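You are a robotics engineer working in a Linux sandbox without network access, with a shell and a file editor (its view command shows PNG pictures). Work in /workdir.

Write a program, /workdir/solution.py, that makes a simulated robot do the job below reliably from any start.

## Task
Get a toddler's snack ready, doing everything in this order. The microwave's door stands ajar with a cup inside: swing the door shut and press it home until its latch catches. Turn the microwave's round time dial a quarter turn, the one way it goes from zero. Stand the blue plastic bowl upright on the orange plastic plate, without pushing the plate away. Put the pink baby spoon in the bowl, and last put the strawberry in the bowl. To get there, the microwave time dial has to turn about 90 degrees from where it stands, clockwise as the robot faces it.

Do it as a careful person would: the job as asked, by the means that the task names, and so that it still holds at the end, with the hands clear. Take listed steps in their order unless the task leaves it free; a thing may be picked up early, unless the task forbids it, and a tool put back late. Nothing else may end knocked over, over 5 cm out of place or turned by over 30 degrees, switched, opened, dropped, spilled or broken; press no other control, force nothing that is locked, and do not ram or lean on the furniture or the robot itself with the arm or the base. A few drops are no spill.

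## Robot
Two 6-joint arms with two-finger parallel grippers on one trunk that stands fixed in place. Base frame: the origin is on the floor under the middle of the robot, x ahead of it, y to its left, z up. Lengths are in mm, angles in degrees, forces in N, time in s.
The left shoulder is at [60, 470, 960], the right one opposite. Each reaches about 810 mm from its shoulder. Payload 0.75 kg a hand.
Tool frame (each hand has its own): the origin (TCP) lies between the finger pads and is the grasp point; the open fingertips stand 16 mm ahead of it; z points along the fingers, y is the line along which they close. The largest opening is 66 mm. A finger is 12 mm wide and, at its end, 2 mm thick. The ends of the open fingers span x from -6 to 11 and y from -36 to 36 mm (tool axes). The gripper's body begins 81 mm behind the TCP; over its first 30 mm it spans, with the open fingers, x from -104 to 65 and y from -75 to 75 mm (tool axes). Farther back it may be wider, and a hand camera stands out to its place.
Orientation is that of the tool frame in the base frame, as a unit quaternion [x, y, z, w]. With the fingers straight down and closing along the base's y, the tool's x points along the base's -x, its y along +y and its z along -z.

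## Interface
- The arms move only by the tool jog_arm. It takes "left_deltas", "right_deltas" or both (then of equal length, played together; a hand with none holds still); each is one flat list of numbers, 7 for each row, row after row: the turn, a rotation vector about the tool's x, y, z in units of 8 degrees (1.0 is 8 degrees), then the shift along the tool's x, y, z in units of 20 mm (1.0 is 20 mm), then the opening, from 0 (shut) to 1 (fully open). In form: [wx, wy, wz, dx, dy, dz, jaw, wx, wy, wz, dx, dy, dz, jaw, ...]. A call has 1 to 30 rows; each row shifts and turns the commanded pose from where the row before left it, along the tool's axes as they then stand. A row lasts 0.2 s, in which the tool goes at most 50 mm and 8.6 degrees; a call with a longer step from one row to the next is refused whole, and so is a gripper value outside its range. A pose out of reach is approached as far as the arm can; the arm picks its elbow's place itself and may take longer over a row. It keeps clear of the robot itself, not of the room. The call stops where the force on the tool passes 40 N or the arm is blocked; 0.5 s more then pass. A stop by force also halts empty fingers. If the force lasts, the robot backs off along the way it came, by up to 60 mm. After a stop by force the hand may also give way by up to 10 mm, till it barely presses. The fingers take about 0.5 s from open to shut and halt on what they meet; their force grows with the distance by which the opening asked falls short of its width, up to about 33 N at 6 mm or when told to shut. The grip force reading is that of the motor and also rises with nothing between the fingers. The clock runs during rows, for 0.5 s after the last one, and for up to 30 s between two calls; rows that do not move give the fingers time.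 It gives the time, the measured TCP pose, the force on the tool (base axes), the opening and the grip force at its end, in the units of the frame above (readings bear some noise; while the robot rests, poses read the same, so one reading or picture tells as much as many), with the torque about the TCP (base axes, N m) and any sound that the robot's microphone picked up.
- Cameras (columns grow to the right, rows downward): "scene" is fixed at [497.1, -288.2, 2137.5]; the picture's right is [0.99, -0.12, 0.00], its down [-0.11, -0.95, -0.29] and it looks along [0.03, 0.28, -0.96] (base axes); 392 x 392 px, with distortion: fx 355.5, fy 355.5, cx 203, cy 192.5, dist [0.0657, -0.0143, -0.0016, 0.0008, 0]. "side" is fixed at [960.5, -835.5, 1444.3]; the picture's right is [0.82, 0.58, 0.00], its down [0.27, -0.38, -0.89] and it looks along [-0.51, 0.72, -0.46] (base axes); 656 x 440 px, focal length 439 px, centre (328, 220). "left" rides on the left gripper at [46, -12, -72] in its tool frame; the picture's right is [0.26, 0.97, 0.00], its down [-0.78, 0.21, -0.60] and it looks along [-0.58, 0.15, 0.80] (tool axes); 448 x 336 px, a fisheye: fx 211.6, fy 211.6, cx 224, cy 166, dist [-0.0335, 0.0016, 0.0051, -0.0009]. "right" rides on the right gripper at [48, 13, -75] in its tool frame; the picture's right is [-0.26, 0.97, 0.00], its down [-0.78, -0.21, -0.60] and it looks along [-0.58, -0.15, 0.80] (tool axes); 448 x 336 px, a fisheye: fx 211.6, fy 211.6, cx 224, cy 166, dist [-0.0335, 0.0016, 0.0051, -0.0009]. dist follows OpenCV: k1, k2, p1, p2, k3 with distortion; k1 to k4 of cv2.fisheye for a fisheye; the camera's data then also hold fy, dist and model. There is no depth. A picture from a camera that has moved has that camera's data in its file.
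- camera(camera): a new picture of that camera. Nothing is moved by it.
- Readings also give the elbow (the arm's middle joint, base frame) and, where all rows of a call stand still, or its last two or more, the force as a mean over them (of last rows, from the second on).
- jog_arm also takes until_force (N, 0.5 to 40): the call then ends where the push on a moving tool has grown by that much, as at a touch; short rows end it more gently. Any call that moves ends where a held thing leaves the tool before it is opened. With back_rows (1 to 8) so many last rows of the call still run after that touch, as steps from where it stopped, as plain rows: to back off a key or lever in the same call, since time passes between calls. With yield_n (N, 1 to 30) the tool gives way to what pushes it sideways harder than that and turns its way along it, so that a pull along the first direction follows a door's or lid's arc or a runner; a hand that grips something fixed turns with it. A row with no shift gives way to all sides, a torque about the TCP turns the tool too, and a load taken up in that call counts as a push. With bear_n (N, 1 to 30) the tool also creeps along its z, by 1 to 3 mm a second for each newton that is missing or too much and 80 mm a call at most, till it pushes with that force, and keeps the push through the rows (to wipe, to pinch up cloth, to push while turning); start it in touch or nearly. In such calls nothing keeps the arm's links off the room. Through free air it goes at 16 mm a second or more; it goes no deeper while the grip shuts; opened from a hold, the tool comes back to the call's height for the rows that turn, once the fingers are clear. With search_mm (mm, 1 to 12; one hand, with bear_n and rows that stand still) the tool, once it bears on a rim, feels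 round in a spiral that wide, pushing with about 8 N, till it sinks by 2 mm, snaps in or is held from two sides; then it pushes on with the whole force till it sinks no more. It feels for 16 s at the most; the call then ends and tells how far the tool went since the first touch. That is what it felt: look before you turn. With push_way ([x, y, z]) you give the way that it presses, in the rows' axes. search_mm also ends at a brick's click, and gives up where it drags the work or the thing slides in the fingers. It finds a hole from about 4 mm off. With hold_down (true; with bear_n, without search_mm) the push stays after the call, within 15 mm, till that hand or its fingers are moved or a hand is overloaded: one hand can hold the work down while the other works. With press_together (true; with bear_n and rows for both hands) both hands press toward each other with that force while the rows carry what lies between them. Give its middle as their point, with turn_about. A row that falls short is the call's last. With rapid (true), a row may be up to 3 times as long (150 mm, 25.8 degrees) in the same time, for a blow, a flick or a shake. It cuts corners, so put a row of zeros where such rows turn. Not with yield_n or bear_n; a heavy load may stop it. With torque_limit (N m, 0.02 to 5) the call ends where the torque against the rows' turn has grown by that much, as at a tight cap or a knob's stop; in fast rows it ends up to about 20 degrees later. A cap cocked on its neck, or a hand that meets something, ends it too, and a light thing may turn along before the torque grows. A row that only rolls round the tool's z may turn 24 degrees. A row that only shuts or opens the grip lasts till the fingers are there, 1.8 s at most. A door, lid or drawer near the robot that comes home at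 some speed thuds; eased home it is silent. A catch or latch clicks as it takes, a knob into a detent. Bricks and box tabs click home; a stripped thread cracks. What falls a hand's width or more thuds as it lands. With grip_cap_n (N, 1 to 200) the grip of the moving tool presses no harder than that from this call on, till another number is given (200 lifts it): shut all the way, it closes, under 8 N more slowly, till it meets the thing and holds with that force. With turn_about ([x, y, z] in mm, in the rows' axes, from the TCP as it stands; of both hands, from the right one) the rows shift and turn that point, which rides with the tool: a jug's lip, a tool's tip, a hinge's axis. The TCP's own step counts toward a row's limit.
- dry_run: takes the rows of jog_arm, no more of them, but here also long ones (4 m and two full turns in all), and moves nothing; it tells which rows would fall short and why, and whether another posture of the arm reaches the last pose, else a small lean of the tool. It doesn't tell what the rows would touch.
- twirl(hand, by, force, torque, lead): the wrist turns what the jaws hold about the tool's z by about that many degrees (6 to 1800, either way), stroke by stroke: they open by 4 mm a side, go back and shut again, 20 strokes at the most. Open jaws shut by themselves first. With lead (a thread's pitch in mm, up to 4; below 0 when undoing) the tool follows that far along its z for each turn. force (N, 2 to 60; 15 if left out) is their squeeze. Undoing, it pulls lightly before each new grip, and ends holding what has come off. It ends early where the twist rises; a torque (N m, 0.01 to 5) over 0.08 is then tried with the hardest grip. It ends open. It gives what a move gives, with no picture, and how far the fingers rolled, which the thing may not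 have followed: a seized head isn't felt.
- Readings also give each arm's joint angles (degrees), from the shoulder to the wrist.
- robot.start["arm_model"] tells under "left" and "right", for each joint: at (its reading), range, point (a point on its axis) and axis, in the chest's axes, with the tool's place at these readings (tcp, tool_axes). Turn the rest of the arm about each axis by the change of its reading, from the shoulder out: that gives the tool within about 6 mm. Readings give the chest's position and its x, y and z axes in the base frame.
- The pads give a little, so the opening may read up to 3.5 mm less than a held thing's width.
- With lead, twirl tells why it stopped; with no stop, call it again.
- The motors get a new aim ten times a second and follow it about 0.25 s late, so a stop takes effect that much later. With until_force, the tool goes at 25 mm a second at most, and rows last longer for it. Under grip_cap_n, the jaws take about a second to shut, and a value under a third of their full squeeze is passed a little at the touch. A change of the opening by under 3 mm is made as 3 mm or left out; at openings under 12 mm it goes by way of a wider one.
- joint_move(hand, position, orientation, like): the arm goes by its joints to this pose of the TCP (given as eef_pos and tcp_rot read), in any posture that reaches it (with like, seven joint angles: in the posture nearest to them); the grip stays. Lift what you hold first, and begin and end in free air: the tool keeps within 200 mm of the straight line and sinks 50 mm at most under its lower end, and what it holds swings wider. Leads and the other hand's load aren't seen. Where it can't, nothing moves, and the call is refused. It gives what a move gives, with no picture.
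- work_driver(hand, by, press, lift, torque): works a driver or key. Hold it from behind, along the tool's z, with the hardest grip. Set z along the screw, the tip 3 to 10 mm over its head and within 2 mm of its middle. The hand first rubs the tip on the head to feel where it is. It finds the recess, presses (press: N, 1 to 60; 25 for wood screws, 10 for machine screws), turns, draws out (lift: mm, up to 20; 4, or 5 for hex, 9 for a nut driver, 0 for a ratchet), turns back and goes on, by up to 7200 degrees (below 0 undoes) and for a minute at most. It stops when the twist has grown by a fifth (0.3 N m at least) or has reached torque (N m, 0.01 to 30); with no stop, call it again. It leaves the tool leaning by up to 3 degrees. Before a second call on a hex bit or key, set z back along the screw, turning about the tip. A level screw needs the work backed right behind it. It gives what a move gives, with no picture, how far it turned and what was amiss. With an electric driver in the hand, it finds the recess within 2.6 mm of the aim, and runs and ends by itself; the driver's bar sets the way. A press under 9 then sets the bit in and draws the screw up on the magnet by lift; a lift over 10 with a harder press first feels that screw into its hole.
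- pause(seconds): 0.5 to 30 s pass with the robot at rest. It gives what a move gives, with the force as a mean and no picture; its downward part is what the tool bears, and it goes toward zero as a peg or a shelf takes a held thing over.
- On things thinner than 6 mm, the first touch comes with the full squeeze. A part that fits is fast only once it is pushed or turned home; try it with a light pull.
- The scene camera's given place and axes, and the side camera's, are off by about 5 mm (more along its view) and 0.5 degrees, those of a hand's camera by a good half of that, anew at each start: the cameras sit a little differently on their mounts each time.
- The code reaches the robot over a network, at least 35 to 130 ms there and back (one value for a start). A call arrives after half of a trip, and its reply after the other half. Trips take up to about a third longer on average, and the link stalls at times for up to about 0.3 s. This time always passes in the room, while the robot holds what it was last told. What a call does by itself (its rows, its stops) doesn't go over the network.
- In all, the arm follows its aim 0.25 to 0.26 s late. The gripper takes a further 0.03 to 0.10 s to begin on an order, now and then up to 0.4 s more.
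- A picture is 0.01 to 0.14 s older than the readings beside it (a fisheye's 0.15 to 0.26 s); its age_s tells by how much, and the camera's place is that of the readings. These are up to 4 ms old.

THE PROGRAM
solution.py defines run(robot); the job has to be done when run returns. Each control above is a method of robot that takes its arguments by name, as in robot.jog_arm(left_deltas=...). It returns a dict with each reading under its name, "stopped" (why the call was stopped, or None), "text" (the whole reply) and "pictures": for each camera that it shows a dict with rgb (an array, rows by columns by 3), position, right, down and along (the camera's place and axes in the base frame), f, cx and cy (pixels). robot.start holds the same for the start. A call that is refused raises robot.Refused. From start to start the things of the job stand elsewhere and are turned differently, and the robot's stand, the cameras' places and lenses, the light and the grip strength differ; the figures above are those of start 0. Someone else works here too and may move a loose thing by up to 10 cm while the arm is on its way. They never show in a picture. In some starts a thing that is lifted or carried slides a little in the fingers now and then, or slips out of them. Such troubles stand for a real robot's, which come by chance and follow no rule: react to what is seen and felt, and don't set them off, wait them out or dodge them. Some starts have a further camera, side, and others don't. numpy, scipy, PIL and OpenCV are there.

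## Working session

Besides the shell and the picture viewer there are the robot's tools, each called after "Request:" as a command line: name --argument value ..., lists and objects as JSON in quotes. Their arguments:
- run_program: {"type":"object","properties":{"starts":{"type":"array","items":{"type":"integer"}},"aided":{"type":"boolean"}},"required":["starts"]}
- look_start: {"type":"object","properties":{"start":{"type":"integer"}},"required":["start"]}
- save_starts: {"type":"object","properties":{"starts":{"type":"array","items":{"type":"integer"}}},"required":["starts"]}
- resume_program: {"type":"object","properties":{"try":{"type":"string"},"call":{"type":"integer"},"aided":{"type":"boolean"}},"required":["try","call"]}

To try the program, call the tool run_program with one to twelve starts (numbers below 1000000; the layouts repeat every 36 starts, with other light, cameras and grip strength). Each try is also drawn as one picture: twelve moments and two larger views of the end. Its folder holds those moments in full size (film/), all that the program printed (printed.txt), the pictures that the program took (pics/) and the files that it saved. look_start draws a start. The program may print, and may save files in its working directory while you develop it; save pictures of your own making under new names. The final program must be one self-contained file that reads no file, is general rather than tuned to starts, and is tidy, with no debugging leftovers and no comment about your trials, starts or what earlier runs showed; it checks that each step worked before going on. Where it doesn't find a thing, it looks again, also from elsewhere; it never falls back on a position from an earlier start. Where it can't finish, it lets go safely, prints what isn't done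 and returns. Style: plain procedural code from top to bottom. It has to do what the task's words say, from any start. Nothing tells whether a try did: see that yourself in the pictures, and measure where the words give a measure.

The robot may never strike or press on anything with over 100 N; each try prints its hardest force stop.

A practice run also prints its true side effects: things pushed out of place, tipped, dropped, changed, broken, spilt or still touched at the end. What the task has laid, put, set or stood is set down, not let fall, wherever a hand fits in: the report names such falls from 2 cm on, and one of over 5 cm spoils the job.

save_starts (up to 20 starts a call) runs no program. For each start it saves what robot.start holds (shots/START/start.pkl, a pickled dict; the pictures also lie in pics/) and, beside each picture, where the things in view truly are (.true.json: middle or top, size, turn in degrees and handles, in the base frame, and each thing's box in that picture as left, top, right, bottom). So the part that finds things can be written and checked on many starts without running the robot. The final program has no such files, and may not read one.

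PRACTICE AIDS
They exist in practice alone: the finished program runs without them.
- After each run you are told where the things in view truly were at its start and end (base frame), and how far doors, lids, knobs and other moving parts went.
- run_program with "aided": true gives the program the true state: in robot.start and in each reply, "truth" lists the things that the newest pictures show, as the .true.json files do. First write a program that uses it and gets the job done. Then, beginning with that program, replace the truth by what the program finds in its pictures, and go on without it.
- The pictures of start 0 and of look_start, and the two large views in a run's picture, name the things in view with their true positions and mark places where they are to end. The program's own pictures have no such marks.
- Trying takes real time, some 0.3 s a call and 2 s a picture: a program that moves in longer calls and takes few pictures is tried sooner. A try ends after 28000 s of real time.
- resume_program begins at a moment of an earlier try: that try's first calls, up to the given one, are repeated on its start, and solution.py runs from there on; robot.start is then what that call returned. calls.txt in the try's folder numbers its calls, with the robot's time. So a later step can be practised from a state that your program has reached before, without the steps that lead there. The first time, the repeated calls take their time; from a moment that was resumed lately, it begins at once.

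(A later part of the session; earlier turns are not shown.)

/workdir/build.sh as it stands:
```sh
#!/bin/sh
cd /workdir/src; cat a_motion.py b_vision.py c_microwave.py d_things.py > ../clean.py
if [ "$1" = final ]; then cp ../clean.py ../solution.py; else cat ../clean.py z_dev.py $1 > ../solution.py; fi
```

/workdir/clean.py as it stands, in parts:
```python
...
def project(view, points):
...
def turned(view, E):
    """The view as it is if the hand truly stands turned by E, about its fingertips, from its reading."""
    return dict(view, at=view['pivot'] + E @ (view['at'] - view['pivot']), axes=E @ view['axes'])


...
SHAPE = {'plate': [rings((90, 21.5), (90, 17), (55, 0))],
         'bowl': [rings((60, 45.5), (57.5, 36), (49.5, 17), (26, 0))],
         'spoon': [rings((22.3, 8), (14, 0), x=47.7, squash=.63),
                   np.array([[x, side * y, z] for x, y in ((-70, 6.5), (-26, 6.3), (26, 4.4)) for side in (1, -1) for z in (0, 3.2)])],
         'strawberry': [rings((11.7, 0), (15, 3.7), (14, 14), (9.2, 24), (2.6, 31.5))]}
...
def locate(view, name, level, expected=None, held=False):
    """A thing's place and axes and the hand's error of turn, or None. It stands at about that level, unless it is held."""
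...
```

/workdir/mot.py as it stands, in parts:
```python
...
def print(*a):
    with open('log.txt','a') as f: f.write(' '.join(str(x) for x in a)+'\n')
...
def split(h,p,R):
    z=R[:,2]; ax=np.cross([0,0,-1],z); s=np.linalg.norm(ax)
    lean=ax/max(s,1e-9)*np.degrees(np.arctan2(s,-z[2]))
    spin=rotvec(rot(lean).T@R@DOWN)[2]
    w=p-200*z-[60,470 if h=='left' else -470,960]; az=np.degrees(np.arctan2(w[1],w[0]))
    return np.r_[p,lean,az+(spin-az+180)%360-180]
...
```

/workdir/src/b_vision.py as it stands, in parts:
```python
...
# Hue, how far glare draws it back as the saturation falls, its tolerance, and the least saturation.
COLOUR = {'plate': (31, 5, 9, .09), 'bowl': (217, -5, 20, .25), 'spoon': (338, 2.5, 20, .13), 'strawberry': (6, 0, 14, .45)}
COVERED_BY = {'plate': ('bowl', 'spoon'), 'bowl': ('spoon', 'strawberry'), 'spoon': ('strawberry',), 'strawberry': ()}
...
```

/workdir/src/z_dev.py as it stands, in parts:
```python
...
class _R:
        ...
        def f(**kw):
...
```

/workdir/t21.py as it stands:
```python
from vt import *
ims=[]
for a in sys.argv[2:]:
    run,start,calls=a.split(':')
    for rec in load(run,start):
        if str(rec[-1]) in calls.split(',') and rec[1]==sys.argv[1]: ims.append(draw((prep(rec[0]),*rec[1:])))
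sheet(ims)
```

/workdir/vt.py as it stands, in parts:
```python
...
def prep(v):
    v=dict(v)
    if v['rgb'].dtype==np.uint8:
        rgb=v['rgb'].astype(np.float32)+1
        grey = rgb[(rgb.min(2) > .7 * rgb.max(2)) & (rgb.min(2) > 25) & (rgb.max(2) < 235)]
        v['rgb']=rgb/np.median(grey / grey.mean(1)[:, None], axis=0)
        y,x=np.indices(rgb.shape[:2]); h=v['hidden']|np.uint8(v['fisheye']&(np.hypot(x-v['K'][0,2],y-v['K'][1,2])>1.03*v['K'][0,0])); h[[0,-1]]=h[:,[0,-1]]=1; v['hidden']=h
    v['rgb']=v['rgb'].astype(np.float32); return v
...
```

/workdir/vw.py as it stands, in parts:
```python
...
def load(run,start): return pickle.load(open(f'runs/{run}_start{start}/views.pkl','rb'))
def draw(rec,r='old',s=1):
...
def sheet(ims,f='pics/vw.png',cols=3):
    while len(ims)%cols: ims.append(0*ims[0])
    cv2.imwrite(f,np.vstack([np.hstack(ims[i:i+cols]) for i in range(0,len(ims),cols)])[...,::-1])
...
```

Request:
run_program --starts '[111,113,123,127,131,118]' --aided true

```text
start 111: the program ran to its end; ended at 251 s after 180 calls; force stops 0; side effects: baby spoon on the floor; picture: runs/015_start111/film.png
truly, at the start (base frame, mm): microwave door middle [617.0, 456.0, 1067.0], turned to 30.0 degrees (shut 0.0, open 88.0); microwave time dial middle [698.0, 200.0, 1033.0], turned to 0.0 degrees (shut 0.0, open 240.0); plastic bowl middle [546.0, -168.0, 938.0], turned 17.0 degrees; plastic plate middle [558.0, 19.0, 926.0], turned 89.0 degrees; baby spoon middle [703.0, -392.0, 919.0], turned -38.0 degrees; plastic bowl top [546.0, -168.0, 920.0], turned 17.0 degrees; strawberry middle [540.0, 180.0, 931.0], turned -90.0 degrees; corner cupboard middle door middle [497.0, 879.0, 1112.0], turned to 0.0 degrees (shut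 0.0, open 100.0)
truly, at the end (base frame, mm): microwave door middle [717.0, 434.0, 1067.0], turned to 0.0 degrees (shut 0.0, open 88.0); microwave time dial middle [698.0, 200.0, 1033.0], turned to 90.2 degrees (shut 0.0, open 240.0); plastic bowl middle [554.0, 12.0, 944.0], turned 0.0 degrees; plastic plate middle [558.0, 21.0, 926.0], turned 89.0 degrees; baby spoon middle [323.0, -390.0, 3.0], turned 151.0 degrees; plastic bowl top [554.0, 12.0, 926.0], turned 0.0 degrees; strawberry middle [540.0, 180.0, 931.0], turned -90.0 degrees
truly, parts that move: microwave door turns from 0 (shut) to 88 (open) degrees: 30 at the start, 0 to 30 on the way, 0 at the end; microwave time dial turns from 0 (shut) to 240 (open) degrees: 0 at the start, 0 to 90.2 on the way, 90.2 at the end; corner cupboard middle door turns from 0 (shut) to 100 (open) degrees: 0 at the start, 0 to 0 on the way, 0 at the end; microwave 3 minute key slides from 0 (shut) to 2 (open) mm: -0 at the start, -0 to -0 on the way, -0 at the end; microwave 2 minute key slides from 0 (shut) to 2 (open) mm: -0 at the start, -0 to -0 on the way, -0 at the end; microwave 6 minute key slides from 0 (shut) to 2 (open) mm: -0 at the start, -0 to -0 on the way, -0 at the end; microwave 5 minute key slides from 0 (shut) to 2 (open) mm: -0 at the start, -0 to -0 on the way, -0 at the end; microwave 1 minute key slides from 0 (shut) to 2 (open) mm: -0 at the start, -0 to -0 on the way, -0 at the end
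Not done: put the spoon in the bowl; put the strawberry in the bowl.

start 113: the program ran to its end; ended at 424 s after 315 calls; force stops 8, the hardest at 40 N; side effects: none; picture: runs/015_start113/film.png
truly, at the start (base frame, mm): microwave door middle [617.0, 456.0, 1067.0], turned to 30.0 degrees (shut 0.0, open 88.0); microwave time dial middle [698.0, 200.0, 1033.0], turned to 0.0 degrees (shut 0.0, open 240.0); plastic bowl middle [549.0, -226.0, 938.0], turned 12.0 degrees; plastic plate middle [568.0, 9.0, 926.0], turned 30.0 degrees; baby spoon middle [682.0, -369.0, 919.0], turned 28.0 degrees; plastic bowl top [549.0, -226.0, 920.0], turned 12.0 degrees; strawberry middle [540.0, 180.0, 931.0], turned -90.0 degrees; corner cupboard middle door middle [497.0, 879.0, 1112.0], turned to 0.0 degrees (shut 0.0, open 100.0)
truly, at the end (base frame, mm): microwave door middle [717.0, 434.0, 1067.0], turned to 0.0 degrees (shut 0.0, open 88.0); microwave time dial middle [698.0, 200.0, 1033.0], turned to 89.9 degrees (shut 0.0, open 240.0); plastic bowl middle [556.0, 10.0, 944.0], turned -2.0 degrees; plastic plate middle [568.0, 8.0, 926.0], turned 30.0 degrees; baby spoon middle [564.0, 43.0, 959.0], turned 153.0 degrees; plastic bowl top [556.0, 10.0, 926.0], turned -2.0 degrees; strawberry middle [551.0, -15.0, 944.0], turned -81.0 degrees
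truly, parts that move: microwave door turns from 0 (shut) to 88 (open) degrees: 30 at the start, 0 to 30 on the way, 0 at the end; microwave time dial turns from 0 (shut) to 240 (open) degrees: 0 at the start, 0 to 89.9 on the way, 89.9 at the end; corner cupboard middle door turns from 0 (shut) to 100 (open) degrees: 0 at the start, 0 to 0 on the way, 0 at the end; microwave 3 minute key slides from 0 (shut) to 2 (open) mm: -0 at the start, -0 to -0 on the way, -0 at the end; microwave 6 minute key slides from 0 (shut) to 2 (open) mm: -0 at the start, -0 to -0 on the way, -0 at the end; microwave 2 minute key slides from 0 (shut) to 2 (open) mm: -0 at the start, -0 to -0 on the way, -0 at the end; microwave 5 minute key slides from 0 (shut) to 2 (open) mm: -0 at the start, -0 to -0 on the way, -0 at the end; microwave 1 minute key slides from 0 (shut) to 2 (open) mm: -0 at the start, -0 to -0 on the way, -0 at the end
The snack is ready.

start 123: the program ran to its end; ended at 418 s after 312 calls; force stops 1, the hardest at 40 N; side effects: none; picture: runs/015_start123/film.png
truly, at the start (base frame, mm): microwave door middle [617.0, 306.0, 1067.0], turned to 30.0 degrees (shut 0.0, open 88.0); microwave time dial middle [698.0, 50.0, 1033.0], turned to 0.0 degrees (shut 0.0, open 240.0); plastic bowl middle [529.0, -432.0, 938.0], turned -141.0 degrees; plastic plate middle [596.0, -145.0, 926.0], turned 174.0 degrees; baby spoon middle [501.0, -606.0, 919.0], turned 166.0 degrees; plastic bowl top [529.0, -432.0, 920.0], turned -141.0 degrees; strawberry middle [540.0, 30.0, 931.0], turned -90.0 degrees; corner cupboard middle door middle [497.0, 729.0, 1112.0], turned to 0.0 degrees (shut 0.0, open 100.0)
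truly, at the end (base frame, mm): microwave door middle [717.0, 284.0, 1067.0], turned to 0.0 degrees (shut 0.0, open 88.0); microwave time dial middle [698.0, 50.0, 1033.0], turned to 86.9 degrees (shut 0.0, open 240.0); plastic bowl middle [596.0, -148.0, 944.0], turned -124.0 degrees; plastic plate middle [597.0, -144.0, 926.0], turned 174.0 degrees; baby spoon middle [628.0, -138.0, 959.0], turned 119.0 degrees; plastic bowl top [596.0, -148.0, 926.0], turned -124.0 degrees; strawberry middle [568.0, -159.0, 943.0], turned -78.0 degrees; corner cupboard middle door middle [497.0, 729.0, 1112.0], turned to 0.0 degrees (shut 0.0, open 100.0)
truly, parts that move: microwave door turns from 0 (shut) to 88 (open) degrees: 30 at the start, 0 to 30 on the way, 0 at the end; microwave time dial turns from 0 (shut) to 240 (open) degrees: 0 at the start, 0 to 86.9 on the way, 86.9 at the end; corner cupboard middle door turns from 0 (shut) to 100 (open) degrees: 0 at the start, 0 to 0 on the way, 0 at the end; microwave stop key slides from 0 (shut) to 2 (open) mm: -0 at the start, -0 to -0 on the way, -0 at the end; microwave start key slides from 0 (shut) to 2 (open) mm: -0 at the start, -0 to -0 on the way, -0 at the end; microwave 1 minute key slides from 0 (shut) to 2 (open) mm: -0 at the start, -0 to -0 on the way, -0 at the end; microwave 4 minute key slides from 0 (shut) to 2 (open) mm: -0 at the start, -0 to -0 on the way, -0 at the end; microwave 2 minute key slides from 0 (shut) to 2 (open) mm: -0 at the start, -0 to -0 on the way, -0 at the end
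The snack is ready.

start 127: the program ran to its end; ended at 405 s after 298 calls; force stops 0; side effects: strawberry was dropped, not set down; strawberry was let fall 8 cm into its place; picture: runs/015_start127/film.png
truly, at the start (base frame, mm): microwave door middle [618.0, 306.0, 1067.0], turned to 30.0 degrees (shut 0.0, open 88.0); microwave time dial middle [698.0, 49.0, 1033.0], turned to 0.0 degrees (shut 0.0, open 240.0); plastic bowl middle [676.0, -357.0, 938.0], turned -177.0 degrees; plastic plate middle [546.0, -125.0, 926.0], turned 121.0 degrees; baby spoon middle [557.0, -559.0, 919.0], turned -22.0 degrees; plastic bowl top [676.0, -357.0, 920.0], turned -177.0 degrees; strawberry middle [540.0, 30.0, 931.0], turned -90.0 degrees; corner cupboard middle door middle [497.0, 729.0, 1112.0], turned to 0.0 degrees (shut 0.0, open 100.0)
truly, at the end (base frame, mm): microwave door middle [717.0, 284.0, 1067.0], turned to 0.0 degrees (shut 0.0, open 88.0); microwave time dial middle [698.0, 49.0, 1033.0], turned to 88.5 degrees (shut 0.0, open 240.0); plastic bowl middle [533.0, -125.0, 944.0], turned -164.0 degrees; plastic plate middle [545.0, -123.0, 926.0], turned 120.0 degrees; baby spoon middle [564.0, -109.0, 959.0], turned 136.0 degrees; plastic bowl top [533.0, -125.0, 926.0], turned -164.0 degrees; strawberry middle [539.0, -104.0, 938.0], turned 11.0 degrees; corner cupboard middle door middle [497.0, 729.0, 1112.0], turned to 0.0 degrees (shut 0.0, open 100.0)
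truly, parts that move: microwave door turns from 0 (shut) to 88 (open) degrees: 30 at the start, 0 to 30 on the way, 0 at the end; microwave time dial turns from 0 (shut) to 240 (open) degrees: 0 at the start, 0 to 88.5 on the way, 88.5 at the end; corner cupboard middle door turns from 0 (shut) to 100 (open) degrees: 0 at the start, 0 to 0 on the way, 0 at the end; microwave 1 minute key slides from 0 (shut) to 2 (open) mm: -0 at the start, -0 to -0 on the way, -0 at the end; microwave 4 minute key slides from 0 (shut) to 2 (open) mm: -0 at the start, -0 to -0 on the way, -0 at the end; microwave 2 minute key slides from 0 (shut) to 2 (open) mm: -0 at the start, -0 to -0 on the way, -0 at the end; microwave 5 minute key slides from 0 (shut) to 2 (open) mm: -0 at the start, -0 to -0 on the way, -0 at the end; microwave 3 minute key slides from 0 (shut) to 2 (open) mm: -0 at the start, -0 to -0 on the way, -0 at the end
The snack is ready.

start 131: the program ran to its end; ended at 468 s after 356 calls; force stops 0; side effects: strawberry was let fall 4 cm into its place; picture: runs/015_start131/film.png
truly, at the start (base frame, mm): microwave door middle [617.0, 456.0, 1067.0], turned to 30.0 degrees (shut 0.0, open 88.0); microwave time dial middle [698.0, 200.0, 1033.0], turned to 0.0 degrees (shut 0.0, open 240.0); plastic bowl middle [560.0, -179.0, 938.0], turned -13.0 degrees; plastic plate middle [570.0, 40.0, 926.0], turned -7.0 degrees; baby spoon middle [667.0, -376.0, 919.0], turned -101.0 degrees; plastic bowl top [560.0, -179.0, 920.0], turned -13.0 degrees; strawberry middle [540.0, 180.0, 931.0], turned -90.0 degrees; corner cupboard middle door middle [497.0, 879.0, 1112.0], turned to 0.0 degrees (shut 0.0, open 100.0)
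truly, at the end (base frame, mm): microwave door middle [717.0, 434.0, 1067.0], turned to 0.0 degrees (shut 0.0, open 88.0); microwave time dial middle [698.0, 200.0, 1033.0], turned to 91.2 degrees (shut 0.0, open 240.0); plastic bowl middle [572.0, 41.0, 944.0], turned -42.0 degrees; plastic plate middle [569.0, 38.0, 926.0], turned -7.0 degrees; baby spoon middle [553.0, 19.0, 958.0], turned -46.0 degrees; plastic bowl top [572.0, 41.0, 926.0], turned -42.0 degrees; strawberry middle [540.0, 139.0, 931.0], turned -89.0 degrees
truly, parts that move: microwave door turns from 0 (shut) to 88 (open) degrees: 30 at the start, 0 to 30 on the way, 0 at the end; microwave time dial turns from 0 (shut) to 240 (open) degrees: 0 at the start, 0 to 91.2 on the way, 91.2 at the end; corner cupboard middle door turns from 0 (shut) to 100 (open) degrees: 0 at the start, 0 to 0 on the way, 0 at the end; microwave stop key slides from 0 (shut) to 2 (open) mm: -0 at the start, -0 to -0 on the way, -0 at the end; microwave 3 minute key slides from 0 (shut) to 2 (open) mm: -0 at the start, -0 to -0 on the way, -0 at the end; microwave 6 minute key slides from 0 (shut) to 2 (open) mm: -0 at the start, -0 to -0 on the way, -0 at the end; microwave 2 minute key slides from 0 (shut) to 2 (open) mm: -0 at the start, -0 to -0 on the way, -0 at the end; microwave 5 minute key slides from 0 (shut) to 2 (open) mm: -0 at the start, -0 to -0 on the way, -0 at the end
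Not done: put the strawberry in the bowl.

start 118: the program ran to its end; ended at 316 s after 242 calls; force stops 0; side effects: none; picture: runs/015_start118/film.png
truly, at the start (base frame, mm): microwave door middle [617.0, 456.0, 1067.0], turned to 30.0 degrees (shut 0.0, open 88.0); microwave time dial middle [698.0, 200.0, 1033.0], turned to 0.0 degrees (shut 0.0, open 240.0); plastic bowl middle [558.0, -230.0, 938.0], turned 105.0 degrees; plastic plate middle [555.0, 29.0, 926.0], turned -27.0 degrees; baby spoon middle [627.0, -362.0, 919.0], turned -118.0 degrees; plastic bowl top [558.0, -230.0, 920.0], turned 105.0 degrees; strawberry middle [540.0, 180.0, 931.0], turned -90.0 degrees; corner cupboard middle door middle [497.0, 879.0, 1112.0], turned to 0.0 degrees (shut 0.0, open 100.0)
truly, at the end (base frame, mm): microwave door middle [717.0, 434.0, 1067.0], turned to 0.0 degrees (shut 0.0, open 88.0); microwave time dial middle [698.0, 200.0, 1033.0], turned to 89.6 degrees (shut 0.0, open 240.0); plastic bowl middle [544.0, 15.0, 944.0], turned 154.0 degrees; plastic plate middle [556.0, 28.0, 926.0], turned -28.0 degrees; baby spoon middle [518.0, -4.0, 958.0], turned -48.0 degrees; plastic bowl top [544.0, 15.0, 926.0], turned 154.0 degrees; strawberry middle [569.0, 12.0, 944.0], turned -69.0 degrees
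truly, parts that move: microwave door turns from 0 (shut) to 88 (open) degrees: 30 at the start, 0 to 30 on the way, 0 at the end; microwave time dial turns from 0 (shut) to 240 (open) degrees: 0 at the start, 0 to 89.7 on the way, 89.6 at the end; corner cupboard middle door turns from 0 (shut) to 100 (open) degrees: 0 at the start, 0 to 0 on the way, 0 at the end; microwave 3 minute key slides from 0 (shut) to 2 (open) mm: -0 at the start, -0 to -0 on the way, -0 at the end; microwave 2 minute key slides from 0 (shut) to 2 (open) mm: -0 at the start, -0 to -0 on the way, -0 at the end; microwave 6 minute key slides from 0 (shut) to 2 (open) mm: -0 at the start, -0 to -0 on the way, -0 at the end; microwave 5 minute key slides from 0 (shut) to 2 (open) mm: -0 at the start, -0 to -0 on the way, -0 at the end; microwave 1 minute key slides from 0 (shut) to 2 (open) mm: -0 at the start, -0 to -0 on the way, -0 at the end
The snack is ready.
```

```bash
cd /workdir; for s in 111 113 123 127 131 118; do grep "^# DROP" runs/015_start$s/log.txt | sed 's/  */ /g' | cut -c1-170; echo; done; grep -n "DROP spoon" runs/015_start111/log.txt; awk '/# pick \[.spoon/{f=1} f' runs/015_start111/log.txt | sed -e 's/array//g; s/  */ /g' | cut -c1-190 | head -24
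```

```text
# DROP bowl 0.4 [ 564.3 -146.1 977.3] Tbowl=[542.0, -102.0, 978.0] yaw 16.0 tilt 2 z[952.0, 1005.0]
# DROPPED Tbowl=[529.0, -113.0, 938.0] yaw 18.0 tilt 0 z[915.0, 961.0] Tplate=[558.0, 22.0, 926.0] yaw 90.0 tilt 0 z[915.0, 937.0]
# DROP spoon 1.0 [ 473.5 -61.6 1045.5] Tspoon=[507.0, -28.0, 1037.0] yaw -45.0 tilt 13 z[1017.0, 1056.0]
# DROPPED Tspoon=[323.0, -390.0, 3.0] yaw 151.0 tilt 178 z[-3.0, 9.0] Tplate=[558.0, 21.0, 926.0] yaw 89.0 tilt 0 z[915.0, 937.0]

# DROP bowl 0.4 [513.1 -99.3 974.2] Tbowl=[557.0, -138.0, 970.0] yaw 35.0 tilt 4 z[941.0, 999.0]
# DROPPED Tbowl=[558.0, -139.0, 938.0] yaw 1.0 tilt 0 z[915.0, 961.0] Tplate=[568.0, 9.0, 926.0] yaw 30.0 tilt 0 z[915.0, 937.0]
# DROP spoon 0.75 [577.9 -97.6 997.1] Tspoon=[591.0, -104.0, 1001.0] yaw 116.0 tilt 16 z[979.0, 1023.0]
# DROPPED Tspoon=[596.0, -103.0, 919.0] yaw 104.0 tilt 0 z[915.0, 923.0] Tplate=[568.0, 8.0, 926.0] yaw 29.0 tilt 0 z[915.0, 937.0]
# DROP strawberry 0.6 [531.8 81. 988.2] Tstrawberry=[525.0, 89.0, 998.0] yaw -99.0 tilt 7 z[979.0, 1017.0]
# DROPPED Tstrawberry=[521.0, 309.0, 931.0] yaw -25.0 tilt 0 z[915.0, 948.0] Tplate=[568.0, 8.0, 926.0] yaw 30.0 tilt 0 z[915.0, 937.0]

# DROP bowl 0.4 [ 503.5 -321.3 975.4] Tbowl=[552.0, -321.0, 976.0] yaw -123.0 tilt 1 z[951.0, 1001.0]
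# DROPPED Tbowl=[549.0, -320.0, 938.0] yaw -121.0 tilt 0 z[915.0, 961.0] Tplate=[596.0, -145.0, 926.0] yaw 174.0 tilt 0 z[915.0, 937.0]
# DROP spoon 0.6 [ 550.5 -334. 991.5] Tspoon=[555.0, -328.0, 996.0] yaw 137.0 tilt 14 z[976.0, 1017.0]
# DROPPED Tspoon=[550.0, -314.0, 919.0] yaw 155.0 tilt 0 z[915.0, 923.0] Tplate=[597.0, -144.0, 926.0] yaw 174.0 tilt 0 z[915.0, 937.0]
# DROP strawberry 0.1 [549.5 15.3 956. ] Tstrawberry=[541.0, 9.0, 965.0] yaw -92.0 tilt 1 z[948.0, 982.0]
# DROPPED Tstrawberry=[541.0, 9.0, 931.0] yaw -92.0 tilt 0 z[915.0, 948.0] Tplate=[597.0, -144.0, 926.0] yaw 174.0 tilt 0 z[915.0, 937.0]

# DROP bowl 0.4 [ 579.5 -241.5 979.7] Tbowl=[628.0, -226.0, 980.0] yaw -180.0 tilt 7 z[948.0, 1011.0]
# DROPPED Tbowl=[621.0, -242.0, 938.0] yaw -175.0 tilt 0 z[915.0, 961.0] Tplate=[545.0, -124.0, 926.0] yaw 120.0 tilt 0 z[915.0, 937.0]
# DROP spoon 0.1 [ 550.1 -531.1 944.9] Tspoon=[552.0, -511.0, 948.0] yaw -7.0 tilt 2 z[944.0, 953.0]
# DROPPED Tspoon=[558.0, -513.0, 919.0] yaw -18.0 tilt 0 z[915.0, 923.0] Tplate=[545.0, -123.0, 926.0] yaw 120.0 tilt 0 z[915.0, 937.0]
# DROP strawberry 0.9 [ 505.9 -130.1 1011.9] Tstrawberry=[500.0, -134.0, 1022.0] yaw -91.0 tilt 12 z[1002.0, 1042.0]
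# DROPPED Tstrawberry=[539.0, -104.0, 938.0] yaw 11.0 tilt 118 z[915.0, 961.0] Tplate=[545.0, -123.0, 926.0] yaw 120.0 tilt 0 z[915.0, 937.0]

# DROP bowl 0.75 [563.6 -79.1 976. ] Tbowl=[551.0, -27.0, 977.0] yaw -30.0 tilt 7 z[947.0, 1008.0]
# DROPPED Tbowl=[555.0, -22.0, 957.0] yaw -28.0 tilt 13 z[918.0, 996.0] Tplate=[570.0, 40.0, 926.0] yaw -7.0 tilt 0 z[915.0, 937.0]
# DROP spoon 0.75 [ 532.6 -128.6 1014.8] Tspoon=[562.0, -109.0, 1003.0] yaw -58.0 tilt 18 z[978.0, 1029.0]
# DROPPED Tspoon=[570.0, -134.0, 919.0] yaw -43.0 tilt 0 z[915.0, 923.0] Tplate=[569.0, 38.0, 926.0] yaw -7.0 tilt 0 z[915.0, 937.0]
# DROP strawberry 0.4 [548.7 133.5 977.3] Tstrawberry=[541.0, 139.0, 985.0] yaw -89.0 tilt 0 z[968.0, 1001.0]
# DROPPED Tstrawberry=[540.0, 139.0, 931.0] yaw -89.0 tilt 0 z[915.0, 948.0] Tplate=[569.0, 38.0, 926.0] yaw -7.0 tilt 0 z[915.0, 937.0]

# DROP bowl 1.0 [489. 17.1 991.1] Tbowl=[539.0, 10.0, 990.0] yaw 158.0 tilt 8 z[957.0, 1024.0]
# DROPPED Tbowl=[548.0, 10.0, 944.0] yaw 159.0 tilt 0 z[921.0, 967.0] Tplate=[555.0, 29.0, 926.0] yaw -27.0 tilt 0 z[915.0, 937.0]
# DROP spoon 0.75 [ 504.7 -131.3 1016.5] Tspoon=[542.0, -118.0, 996.0] yaw -64.0 tilt 22 z[966.0, 1026.0]
# DROPPED Tspoon=[511.0, -113.0, 919.0] yaw -36.0 tilt 0 z[915.0, 923.0] Tplate=[555.0, 29.0, 926.0] yaw -27.0 tilt 0 z[915.0, 937.0]
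# DROP strawberry 0.4 [544. 124.7 975.8] Tstrawberry=[534.0, 129.0, 983.0] yaw -96.0 tilt 1 z[966.0, 1000.0]
# DROPPED Tstrawberry=[538.0, 162.0, 933.0] yaw -83.0 tilt 41 z[907.0, 958.0] Tplate=[556.0, 28.0, 926.0] yaw -28.0 tilt 0 z[915.0, 937.0]

196:# DROP spoon 1.0 [ 473.5  -61.6 1045.5] Tspoon=[507.0, -28.0, 1037.0] yaw -45.0 tilt 13 z[1017.0, 1056.0]
# pick ['spoon'] True call 150 t 204.4
 plan_put spoon (([498.1, -37.6, 977. ]), 'tilt 36 toward 45', 'thing', ([-23. , -23. , 44.4]), ([-8.5, 8.5, 0. ]), 'goal', 529)
 . 151 carry r [ 624.4 -336.3 969.9] err [ 0.8 0.7 -0. ] F [22.2, -0.8, -1.0] w 10.4 J [2, 26, 0, 80, 44, 52, -71] d 501 b [ 0. -0.2]
 . 152 carry r [ 572.2 -245.2 993.3] err [-1.2 0.3 -1.8] F [20.9, 4.3, 1.1] w 10.4 J [16, 17, 0, 86, 32, 44, -50] d 480 b [-0.1 -0.6]
 . 153 carry r [ 522.9 -153.7 1021.1] err [-0.4 0.3 0.7] F [-0.6, -1.9, -8.6] w 10.4 J [30, 15, 0, 84, 15, 44, -24] d 489 b [-0.4 -1.1]
 . 154 carry r [ 474. -62.7 1046. ] err [ 0.8 -0.2 0.4] F [-13.2, -14.0, -7.7] w 10.4 J [44, 20, 0, 71, 1, 54, -1] d 526 b [-0.5 -1.2]
 . 155 reach r [ 473.5 -61.6 1045.5] err [ 0.3 0.9 -0.1] F [-8.0, -9.8, -3.7] w 10.4 J [45, 20, 0, 70, 0, 55, -1] d 529 b [-0.1 -0.4]
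# DROP spoon 1.0 [ 473.5 -61.6 1045.5] Tspoon=[507.0, -28.0, 1037.0] yaw -45.0 tilt 13 z[1017.0, 1056.0]
 !! 156 jog_arm ['heard: thud'] 
 jaw 157 24 w 24.4 grip 0.0
# DROPPED Tspoon=[323.0, -390.0, 3.0] yaw 151.0 tilt 178 z[-3.0, 9.0] Tplate=[558.0, 21.0, 926.0] yaw 89.0 tilt 0 z[915.0, 937.0]
 . 159 reach r [ 276.2 -466.2 1146.1] err [1.2 3.8 1.1] F [1.4, 1.3, -8.3] w 65.9 J [1, -23, 0, 93, 0, 110, 1] d 458 b [-0.1 -0.4]
 locate 160 plate fixed (([559.4, 28.1, 912.4]), 54, ([-0., 0., 0.])) Tplate=[558.0, 21.0, 926.0] yaw 89.0 tilt 0 z[915.0, 937.0] 0.1
 locate 160 bowl fixed (([553.5, 18.6, 918.4]), 90, ([ 0., -0., 0.])) Tbowl=[554.0, 12.0, 944.0] yaw 0.0 tilt 0 z[921.0, 967.0] 0.0
 area spoon 0
 area spoon 0
# served 1 off 11 shift [ 3.4 -3.9 6.6] counter 912 call 162 t 221.8
 locate 163 spoon fixed None Tspoon=[323.0, -390.0, 3.0] yaw 151.0 tilt 178 z[-3.0, 9.0] 0.1
 locate 163 strawberry fixed (([538.7, 188.4, 911.8]), 66, ([0., 0., 0.])) Tstrawberry=[540.0, 180.0, 931.0] yaw -90.0 tilt 0 z[915.0, 948.0] 0.1
 locate 164 spoon fixed None Tspoon=[323.0, -390.0, 3.0] yaw 151.0 tilt 178 z[-3.0, 9.0] 0.1
 . 165 reach r [ 466.5 -436.6 1128.6] err [-2. -2.4 -1.4] F [-14.6, -1.2, -10.6] w 65.9 J [5, -2, 0, 78, 0, 84, 0] d 504 b [-0.2 -0.8]
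 locate 166 spoon hand None Tspoon=[323.0, -390.0, 3.0] yaw 151.0 tilt 178 z[-3.0, 9.0] 0.1
 . 167 reach r [ 277.8 -468.6 1148.7] err [2.8 1.4 3.7] F [9.8, 1.3, 7.3] w 65.9 J [0, -23, 0, 92, 0, 110, 0] d 461 b [0.2 0.3]
 . 168 reach r [ 392. -239.3 1127.1] err [-3.8 -4.4 -2.9] F [-11.1, -8.7, -8.9] w 65.9 J [35, -3, 0, 79, 0, 84, 0] d 501 b [-0.4 -0.9]
```

```bash
cd /workdir; awk '/DROP strawberry/{f=1} f' runs/015_start131/log.txt | grep -v "^      \." | sed -e 's/array//g; s/  */ /g' | cut -c1-200 | head -50
```

```text
# DROP strawberry 0.4 [548.7 133.5 977.3] Tstrawberry=[541.0, 139.0, 985.0] yaw -89.0 tilt 0 z[968.0, 1001.0]
 jaw 302 39 w 39.1 grip 0.2
# DROPPED Tstrawberry=[540.0, 139.0, 931.0] yaw -89.0 tilt 0 z[915.0, 948.0] Tplate=[569.0, 38.0, 926.0] yaw -7.0 tilt 0 z[915.0, 937.0]
 locate 306 plate fixed (([573.7, 38.2, 916. ]), 177, ([0., 0., 0.])) Tplate=[569.0, 38.0, 926.0] yaw -7.0 tilt 0 z[915.0, 937.0] 0.1
 locate 306 bowl fixed (([575.5, 40.3, 922.1]), -60, ([-0., -0., 0.])) Tbowl=[572.0, 41.0, 944.0] yaw -42.0 tilt 0 z[921.0, 967.0] 0.1
 area spoon 1030
 area spoon 41
 area strawberry 0
 area strawberry 14
# served 2 off 3 shift [-3.9 -2.9 -1.8] counter 915 call 308 t 406.7
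 locate 309 strawberry fixed (([546. , 133.9, 915.6]), -53, ([-0., -0., 0.])) Tstrawberry=[540.0, 139.0, 931.0] yaw -89.0 tilt 0 z[915.0, 948.0] 0.1
 plan_pick strawberry ('left', ([1.6, 0. , 6.1]), 'tilt 15 toward 0', ([546.4, 132.4, 921.6]), 'tilt 15 toward -75', 579) 0.2
 locate 311 strawberry hand None Tstrawberry=[540.0, 139.0, 931.0] yaw -89.0 tilt 0 z[915.0, 948.0] 0.1
# pick ['strawberry'] False call 311 t 411.5
 locate 314 plate fixed (([573.8, 38.1, 916. ]), 177, ([0., 0., 0.])) Tplate=[569.0, 38.0, 926.0] yaw -7.0 tilt 0 z[915.0, 937.0] 0.1
 locate 314 bowl fixed (([575.9, 40.7, 922.1]), -60, ([-0., -0., 0.])) Tbowl=[572.0, 41.0, 944.0] yaw -42.0 tilt 0 z[921.0, 967.0] 0.1
 area spoon 1020
 area spoon 37
 area strawberry 0
 area strawberry 18
# served 2 off 3 shift [-3.9 -2.9 -1.8] counter 915 call 316 t 416.4
 locate 317 strawberry fixed (([545.5, 133.7, 915.6]), -53, ([-0., -0., 0.])) Tstrawberry=[540.0, 139.0, 931.0] yaw -89.0 tilt 0 z[915.0, 948.0] 0.1
 plan_pick strawberry ('left', ([1.6, 0. , 6.1]), 'tilt 15 toward 0', ([545.9, 132.2, 921.6]), 'tilt 15 toward -75', 579) 0.2
 locate 319 strawberry hand None Tstrawberry=[540.0, 139.0, 931.0] yaw -89.0 tilt 0 z[915.0, 948.0] 0.1
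# pick ['strawberry'] False call 319 t 421.5
 locate 322 plate fixed (([573.2, 38.3, 915.7]), 177, ([0., 0., 0.])) Tplate=[569.0, 38.0, 926.0] yaw -7.0 tilt 0 z[915.0, 937.0] 0.1
 locate 322 bowl fixed (([575.5, 39.9, 922. ]), -60, ([-0., -0., 0.])) Tbowl=[572.0, 41.0, 944.0] yaw -42.0 tilt 0 z[921.0, 967.0] 0.1
 area spoon 1030
 area spoon 46
 area strawberry 0
 area strawberry 14
# served 2 off 3 shift [-3.9 -2.9 -1.8] counter 915 call 324 t 426.4
 locate 325 strawberry fixed (([545.9, 134. , 915.6]), -53, ([-0., -0., 0.])) Tstrawberry=[540.0, 139.0, 931.0] yaw -89.0 tilt 0 z[915.0, 948.0] 0.1
 plan_pick strawberry ('left', ([1.6, 0. , 6.1]), 'tilt 15 toward 0', ([546.3, 132.5, 921.6]), 'tilt 15 toward -75', 579) 0.2
 locate 327 strawberry hand None Tstrawberry=[540.0, 139.0, 931.0] yaw -89.0 tilt 0 z[915.0, 948.0] 0.1
# pick ['strawberry'] False call 327 t 431.3
 locate 330 plate fixed (([573.6, 38.2, 916. ]), 177, ([0., 0., 0.])) Tplate=[569.0, 38.0, 926.0] yaw -7.0 tilt 0 z[915.0, 937.0] 0.1
 locate 330 bowl fixed (([575.5, 39.9, 922. ]), -60, ([-0., -0., 0.])) Tbowl=[572.0, 41.0, 944.0] yaw -42.0 tilt 0 z[921.0, 967.0] 0.1
 area spoon 1030
 area spoon 55
 area strawberry 0
 area strawberry 18
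# served 2 off 2 shift [-3.9 -2.9 -1.8] counter 915 call 332 t 436.2
 locate 333 strawberry fixed (([545.7, 134. , 915.6]), -53, ([-0., -0., 0.])) Tstrawberry=[540.0, 139.0, 931.0] yaw -89.0 tilt 0 z[915.0, 948.0] 0.1
 plan_pick strawberry ('left', ([1.6, 0. , 6.1]), 'tilt 15 toward 0', ([546.1, 132.5, 921.6]), 'tilt 15 toward -75', 579) 0.2
 locate 335 strawberry hand None Tstrawberry=[540.0, 139.0, 931.0] yaw -89.0 tilt 0 z[915.0, 948.0] 0.1
# pick ['strawberry'] False call 335 t 441.1
 locate 337 plate fixed (([573.8, 38.2, 916. ]), 177, ([0., 0., 0.])) Tplate=[569.0, 38.0, 926.0] yaw -7.0 tilt 0 z[915.0, 937.0] 0.1
 locate 337 bowl fixed (([575.8, 40.3, 922.1]), -60, ([-0., -0., 0.])) Tbowl=[572.0, 41.0, 944.0] yaw -42.0 tilt 0 z[921.0, 967.0] 0.1
 area spoon 1030
```

```bash
cd /workdir; python3 t21.py strawberry 015:131:311,319 2>&1 | tail -3; grep -n "def sheet" -A8 vt.py; ls runs/015_start131/pics | tail -12
```

```text
383_scene.json
383_scene.png
385_left.json
385_left.png
387_left.json
387_left.png
390_scene.json
390_scene.png
391_scene.json
391_scene.png
392_side.json
392_side.png
```

```bash
cd /workdir; cat vt.py | head -60
```

```text
"""vt.py runs... : re-runs locate on saved views and compares with the truth"""
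import sys,glob,pickle,clean
from vw import *
from multiprocessing import Pool
np.set_printoptions(precision=0,suppress=True,linewidth=200)
def prep(v):
    v=dict(v)
    if v['rgb'].dtype==np.uint8:
        rgb=v['rgb'].astype(np.float32)+1
        grey = rgb[(rgb.min(2) > .7 * rgb.max(2)) & (rgb.min(2) > 25) & (rgb.max(2) < 235)]
        v['rgb']=rgb/np.median(grey / grey.mean(1)[:, None], axis=0)
        y,x=np.indices(rgb.shape[:2]); h=v['hidden']|np.uint8(v['fisheye']&(np.hypot(x-v['K'][0,2],y-v['K'][1,2])>1.03*v['K'][0,0])); h[[0,-1]]=h[:,[0,-1]]=1; v['hidden']=h
    v['rgb']=v['rgb'].astype(np.float32); return v
H={'bowl':23,'plate':11,'spoon':4,'strawberry':16.5}
def err(r,name,t):
    if not r or not t: return None
    return r[0]+r[1][:,2]*H[name]-t['centre']
def one(f):
    out=[]
    for rec in pickle.load(open(f,'rb')):
        v,name,level,exp,held,t,old,call=rec
        r=locate(prep(v),name,level,exp,held)
        out.append((f.split('/')[1].replace('_start',':'),call,name,'held' if held else 'hand' if v['fisheye'] else 'fixed',err(old,name,t),err(r,name,t),r and rotvec(r[2]), bool(old), bool(r)))
    return out
if __name__=='__main__':
    if ':' in sys.argv[1]:
        clean.DEBUG=True; ims=[]
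        for a in sys.argv[1:]:
            run,start,calls=a.split(':')
            for rec in load(run,start):
                if str(rec[-1]) in calls.split(','):
                    print(a,rec[-1],rec[1],rec[2],rec[5] and rec[5]['centre']); v=prep(rec[0]); ims.append(draw((v,*rec[1:]),locate(v,*rec[1:5])))
        sheet(ims)
    else:
        R=sum(Pool(2).map(one,[f for r in sys.argv[1:] for f in sorted(glob.glob(f'runs/{r}_*/views.pkl'))]),[])
        pickle.dump(R,open('vt.pkl','wb'))
        for name in H:
            for kind in ('fixed','hand','held'):
                S=[r for r in R if r[2]==name and r[3]==kind]
                if S: print(name,kind,len(S),*[f'| none {sum(not r[k+3] for r in S)} xy '+str(np.percentile([np.hypot(*r[k][:2]) for r in S if r[k] is not None] or [0],[50,90,100])) for k in (4,5)])
        for r in R:
            if not r[8] or r[5] is not None and np.hypot(*r[5][:2])>(16 if r[3]!='fixed' else 26): print(*r[:7])
```

```bash
cd /workdir; cat vw.py | head -30; python3 vt.py 015:131:311,335
```

```text
"""vw.py run start call... : draws the locate views of those calls, with mask and fit"""
import sys,pickle,numpy as np,cv2
from clean import *
def load(run,start): return pickle.load(open(f'runs/{run}_start{start}/views.pkl','rb'))
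def draw(rec,r='old',s=1):
    v,name,level,exp,held,truth,old,call=rec; v=dict(v,rgb=v['rgb'].astype(np.float32))
    r=old if isinstance(r,str) else r
    im=np.clip(v['rgb']*1.,0,255).astype(np.uint8).copy(); m=coloured(v,name)
    im[(cv2.dilate(m,np.ones((3,3)))>m)]=(255,255,255)
    h=v['hidden']; im[(cv2.dilate(h,np.ones((3,3)))>h)]=(0,255,255)
    for fit,col in ((exp and (*exp,np.eye(3)),(255,255,0)),(r,(0,255,0))):
        if fit:
            for p in project(turned(v,fit[2]),np.vstack(SHAPE[name])@fit[1].T+fit[0]):
                if np.isfinite(p).all() and abs(p).max()<2000: cv2.circle(im,tuple(p.round().astype(int)),1,col,-1)
    cv2.putText(im,f'{call} {name}'+' held'*held,(4,14),0,.5,(255,255,255),1)
    out=np.zeros((392,448,3),np.uint8); im=im[:392,:448]; out[:im.shape[0],:im.shape[1]]=im
    return out[:336] if v['fisheye'] else cv2.resize(out,(384,336)).repeat(1,0)[:, :].copy() if 0 else (out[:336] if v['fisheye'] else np.pad(cv2.resize(out,(384,336)),((0,0),(0,64),(0,0))))
def sheet(ims,f='pics/vw.png',cols=3):
    while len(ims)%cols: ims.append(0*ims[0])
    cv2.imwrite(f,np.vstack([np.hstack(ims[i:i+cols]) for i in range(0,len(ims),cols)])[...,::-1])
if __name__=='__main__':
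    ims=[]
    for a in sys.argv[1:]:
        run,start,calls=a.split(':'); V=load(run,start)
        ims+=[draw(r) for r in V if str(r[-1]) in calls.split(',')]
    sheet(ims)
015:131:311,335 311 strawberry 915.4720775138512 [540.0, 139.0, 931.0]
015:131:311,335 335 strawberry 915.4720775138512 [540.0, 139.0, 931.0]
```

View /workdir/pics/vw.png

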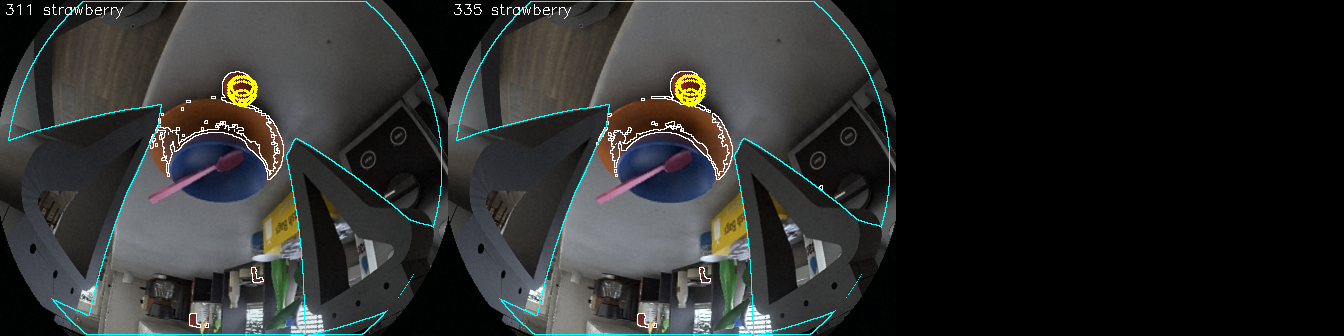

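```bash
cd /workdir; cat > t26.py <<'E'
from vt import *
def one(f):
    out=[]
    for rec in pickle.load(open(f,'rb')):
        v,name,level,exp,held,t,old,call=rec
        if name not in('strawberry','plate') or not old: continue
        v=prep(v); hue,sat,val=cv2.split(cv2.cvtColor(cv2.GaussianBlur(v['rgb'],(3,3),.6),cv2.COLOR_RGB2HSV))
        hue=(hue+180)%360-180
        m=np.zeros(hue.shape,np.uint8); px=project(turned(v,old[2]),np.vstack(SHAPE[name])@old[1].T+old[0])
        cv2.fillConvexPoly(m,cv2.convexHull(px.round().astype(np.int32)),1); m=cv2.erode(m,np.ones((3,3)))&~v['hidden']
        ok=(m>0)&(sat>.45)&(sat*val>14)&(abs(hue-10)<35)
        if ok.sum()>10: out.append((f.split('/')[1],call,name,v['fisheye'],*np.percentile(hue[ok],[3,15,50,85,97]),np.median(sat[ok])))
    return out
R=sum(Pool(2).map(one,sorted(glob.glob('runs/01[1-5]_*/views.pkl'))),[])
np.set_printoptions(precision=1)
for name in('strawberry','plate'):
    for fe in (True,False):
        X=np.array([r[4:] for r in R if r[2]==name and r[3]==fe]); print(name,fe,len(X)); print(np.percentile(X,[0,3,50,97,100],axis=0))
E
python3 t26.py
```

```text
strawberry True 144
[[-0.3  1.3  4.9  8.7 11.4  0.6]
 [-0.   1.6  5.1  9.1 12.   0.7]
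 [ 2.   3.4  6.2 10.2 14.1  0.7]
 [ 2.6  4.   6.9 11.5 15.4  0.7]
 [15.4 16.9 19.4 21.6 22.8  0.8]]
strawberry False 173
[[ 0.6  1.9  3.2  4.   4.3  0.6]
 [ 1.3  2.6  3.5  4.4  4.8  0.6]
 [ 2.9  3.7  4.8  5.9  6.9  0.7]
 [ 4.3  4.7  6.1  7.9  9.5  0.7]
 [ 4.5  5.3  6.4  8.2 13.5  0.7]]
plate True 81
[[15.1 16.9 18.9 21.9 22.6  0.5]
 [16.  17.  19.2 22.1 23.7  0.5]
 [19.9 22.4 24.1 25.3 25.9  0.8]
 [23.2 25.2 25.9 26.5 26.9  0.8]
 [23.6 25.4 26.1 26.6 27.1  0.9]]
plate False 213
[[-22.5   8.8  21.3  23.   23.5   0.7]
 [-18.   15.   22.   23.6  24.3   0.7]
 [ 15.4  21.2  23.7  24.8  25.4   0.7]
 [ 24.6  25.3  25.9  26.5  27.    0.8]
 [ 25.3  25.9  26.7  27.1  27.3   0.8]]
```

```bash
cd /workdir; sed -i "s/'strawberry': (6, 0, 14, .45)/'strawberry': (3, 0, 11, .45)/" src/b_vision.py; ./build.sh; time python3 vt.py 011 012 013 015 | cut -c1-170
```

```text
bowl fixed 162 | none 0 xy [ 6. 14. 27.] | none 0 xy [ 6. 14. 27.]
bowl hand 267 | none 3 xy [ 5. 13. 42.] | none 2 xy [ 5. 13. 35.]
bowl held 66 | none 0 xy [ 5. 12. 20.] | none 0 xy [ 5. 12. 19.]
plate fixed 162 | none 0 xy [ 7. 15. 24.] | none 0 xy [ 7. 15. 24.]
plate hand 57 | none 0 xy [ 3. 12. 17.] | none 0 xy [ 3. 12. 17.]
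spoon fixed 94 | none 2 xy [ 6. 14. 29.] | none 2 xy [ 6. 14. 29.]
spoon hand 142 | none 5 xy [ 5. 12. 24.] | none 5 xy [ 5. 12. 24.]
spoon held 67 | none 4 xy [ 6. 13. 20.] | none 8 xy [ 5. 14. 20.]
strawberry fixed 134 | none 0 xy [ 7. 16. 23.] | none 0 xy [ 7. 16. 23.]
strawberry hand 113 | none 5 xy [  5.  10. 249.] | none 0 xy [ 5. 10. 14.]
011:36 244 spoon held None None None
011:37 129 spoon held [  9. -14.  -4.] [  9. -14.  -4.] [ 3. -5.  0.]
011:37 129 bowl hand [ 10. -14.  -4.] [ 10. -14.  -4.] [-1. -2.  0.]
011:37 133 spoon held [ 11. -17.  -5.] [ 11. -17.  -5.] [-0. -1.  0.]
011:37 133 bowl hand [ 11. -16.  -4.] [ 11. -16.  -4.] [-1. -1.  0.]
011:40 103 bowl hand [ 13.  10. -11.] [ 13.  10. -11.] [-3. -3.  0.]
011:40 109 bowl hand [ 15.   6. -11.] [ 15.   6. -11.] [-3. -3.  0.]
011:40 124 bowl held [ 13.  11. -14.] [ 12.  11. -13.] [-2.  0.  0.]
011:40 127 bowl held [ 15.  13. -15.] [ 15.  13. -14.] [0. 1. 0.]
011:40 127 plate hand [ 13.  12. -14.] [ 13.  12. -14.] [-3. -4.  0.]
011:40 217 bowl hand [ 16.  13. -14.] [ 15.  14. -14.] [-2. -4.  0.]
011:40 220 bowl hand [ 15.  14. -14.] [ 15.  14. -14.] [-2. -5.  0.]
012:101 226 spoon hand [-1. 16.  5.] [-1. 16.  5.] [-3. -1.  0.]
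012:104 184 spoon held [ 7. -1. -4.] None None
012:105 50 bowl fixed [-15.  22.  10.] [-15.  22.  10.] [0. 0. 0.]
012:105 51 spoon fixed [-16.  24.  10.] [-16.  24.  10.] [-0.  0.  0.]
012:105 237 spoon held [ 5. -7. -2.] None None
012:106 171 spoon held None None None
012:106 222 spoon held None None None
012:74 263 spoon hand [12. 18. -8.] [12. 18. -8.] [-3. -2.  0.]
012:74 265 spoon hand [ 16.  17. -14.] [ 16.  17. -14.] [-2. -1.  0.]
012:74 267 spoon hand [ 20.  14. -14.] [ 20.  14. -14.] [-2. -1.  0.]
012:85 92 bowl held [-11.  12.   9.] [-11.  12.   9.] [3. 5. 0.]
012:85 125 spoon hand [ 1. 17.  3.] [ 1. 17.  3.] [0. 2. 0.]
012:85 127 spoon hand [ 3. 16. -1.] [ 3. 16. -1.] [1. 3. 0.]
012:85 129 spoon hand [ 8. 15. -5.] [ 7. 15. -5.] [1. 3. 0.]
012:93 129 spoon held [12. -8.  7.] None None
012:93 132 spoon held None None None
015:111 163 spoon fixed None None None
015:111 164 spoon fixed None None None
015:111 166 spoon hand None None None
015:111 170 spoon hand None None None
015:111 173 spoon hand None None None
015:111 176 spoon hand None None None
015:111 179 spoon hand None None None
015:118 144 spoon held [-3.  1.  4.] None None
015:131 86 bowl hand None None None
015:131 91 bowl hand [-18.  11.  -4.] [-27.  13.   0.] [10.  3.  0.]
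015:131 93 bowl hand None None None
015:131 99 bowl hand [ 3. 21.  5.] [ 2. 19.  4.] [ 7. -2.  0.]
015:131 103 bowl hand None [ 2. 20. 12.] [ 7. -5.  0.]
015:131 136 bowl hand [-24.  22.   7.] [-23.  23.   7.] [8. 1. 0.]
015:131 138 bowl hand [ 1. 18.  7.] [-0. 19. 10.] [ 6. -4.  0.]
015:131 140 bowl hand [-28.  19.   4.] [-26.  19.   3.] [11.  0.  0.]
015:131 142 bowl hand [ 1. 17.  5.] [-1. 18.  9.] [ 6. -3.  0.]
015:131 144 bowl hand [-30.  23.   4.] [-22.  20.   1.] [10.  1.  0.]
015:131 147 bowl hand [-2. 19. 11.] [-3. 19. 12.] [ 6. -3.  0.]
015:131 150 bowl hand [-34.  25.  10.] [-27.  22.   8.] [9. 1. 0.]
015:131 153 bowl hand [-10.  16.   4.] [-3. 19.  9.] [ 5. -1.  0.]
real	1m3.942s
user	2m1.518s
sys	0m2.990s
```

```bash
cd /workdir; cat > t27.py <<'E'
from vt import *
ims=[]
for a in sys.argv[2:]:
    run,start,calls=a.split(':')
    for rec in load(run,start):
        if str(rec[-1]) in calls.split(',') and rec[1]==sys.argv[1]:
            v=prep(rec[0]); ims.append(draw((v,*rec[1:]),locate(v,*rec[1:5])))
sheet(ims)
E
python3 t27.py spoon 012:104:184 012:105:237 012:93:129 015:118:144 011:36:244 012:106:171
```

```text
(no output)
```

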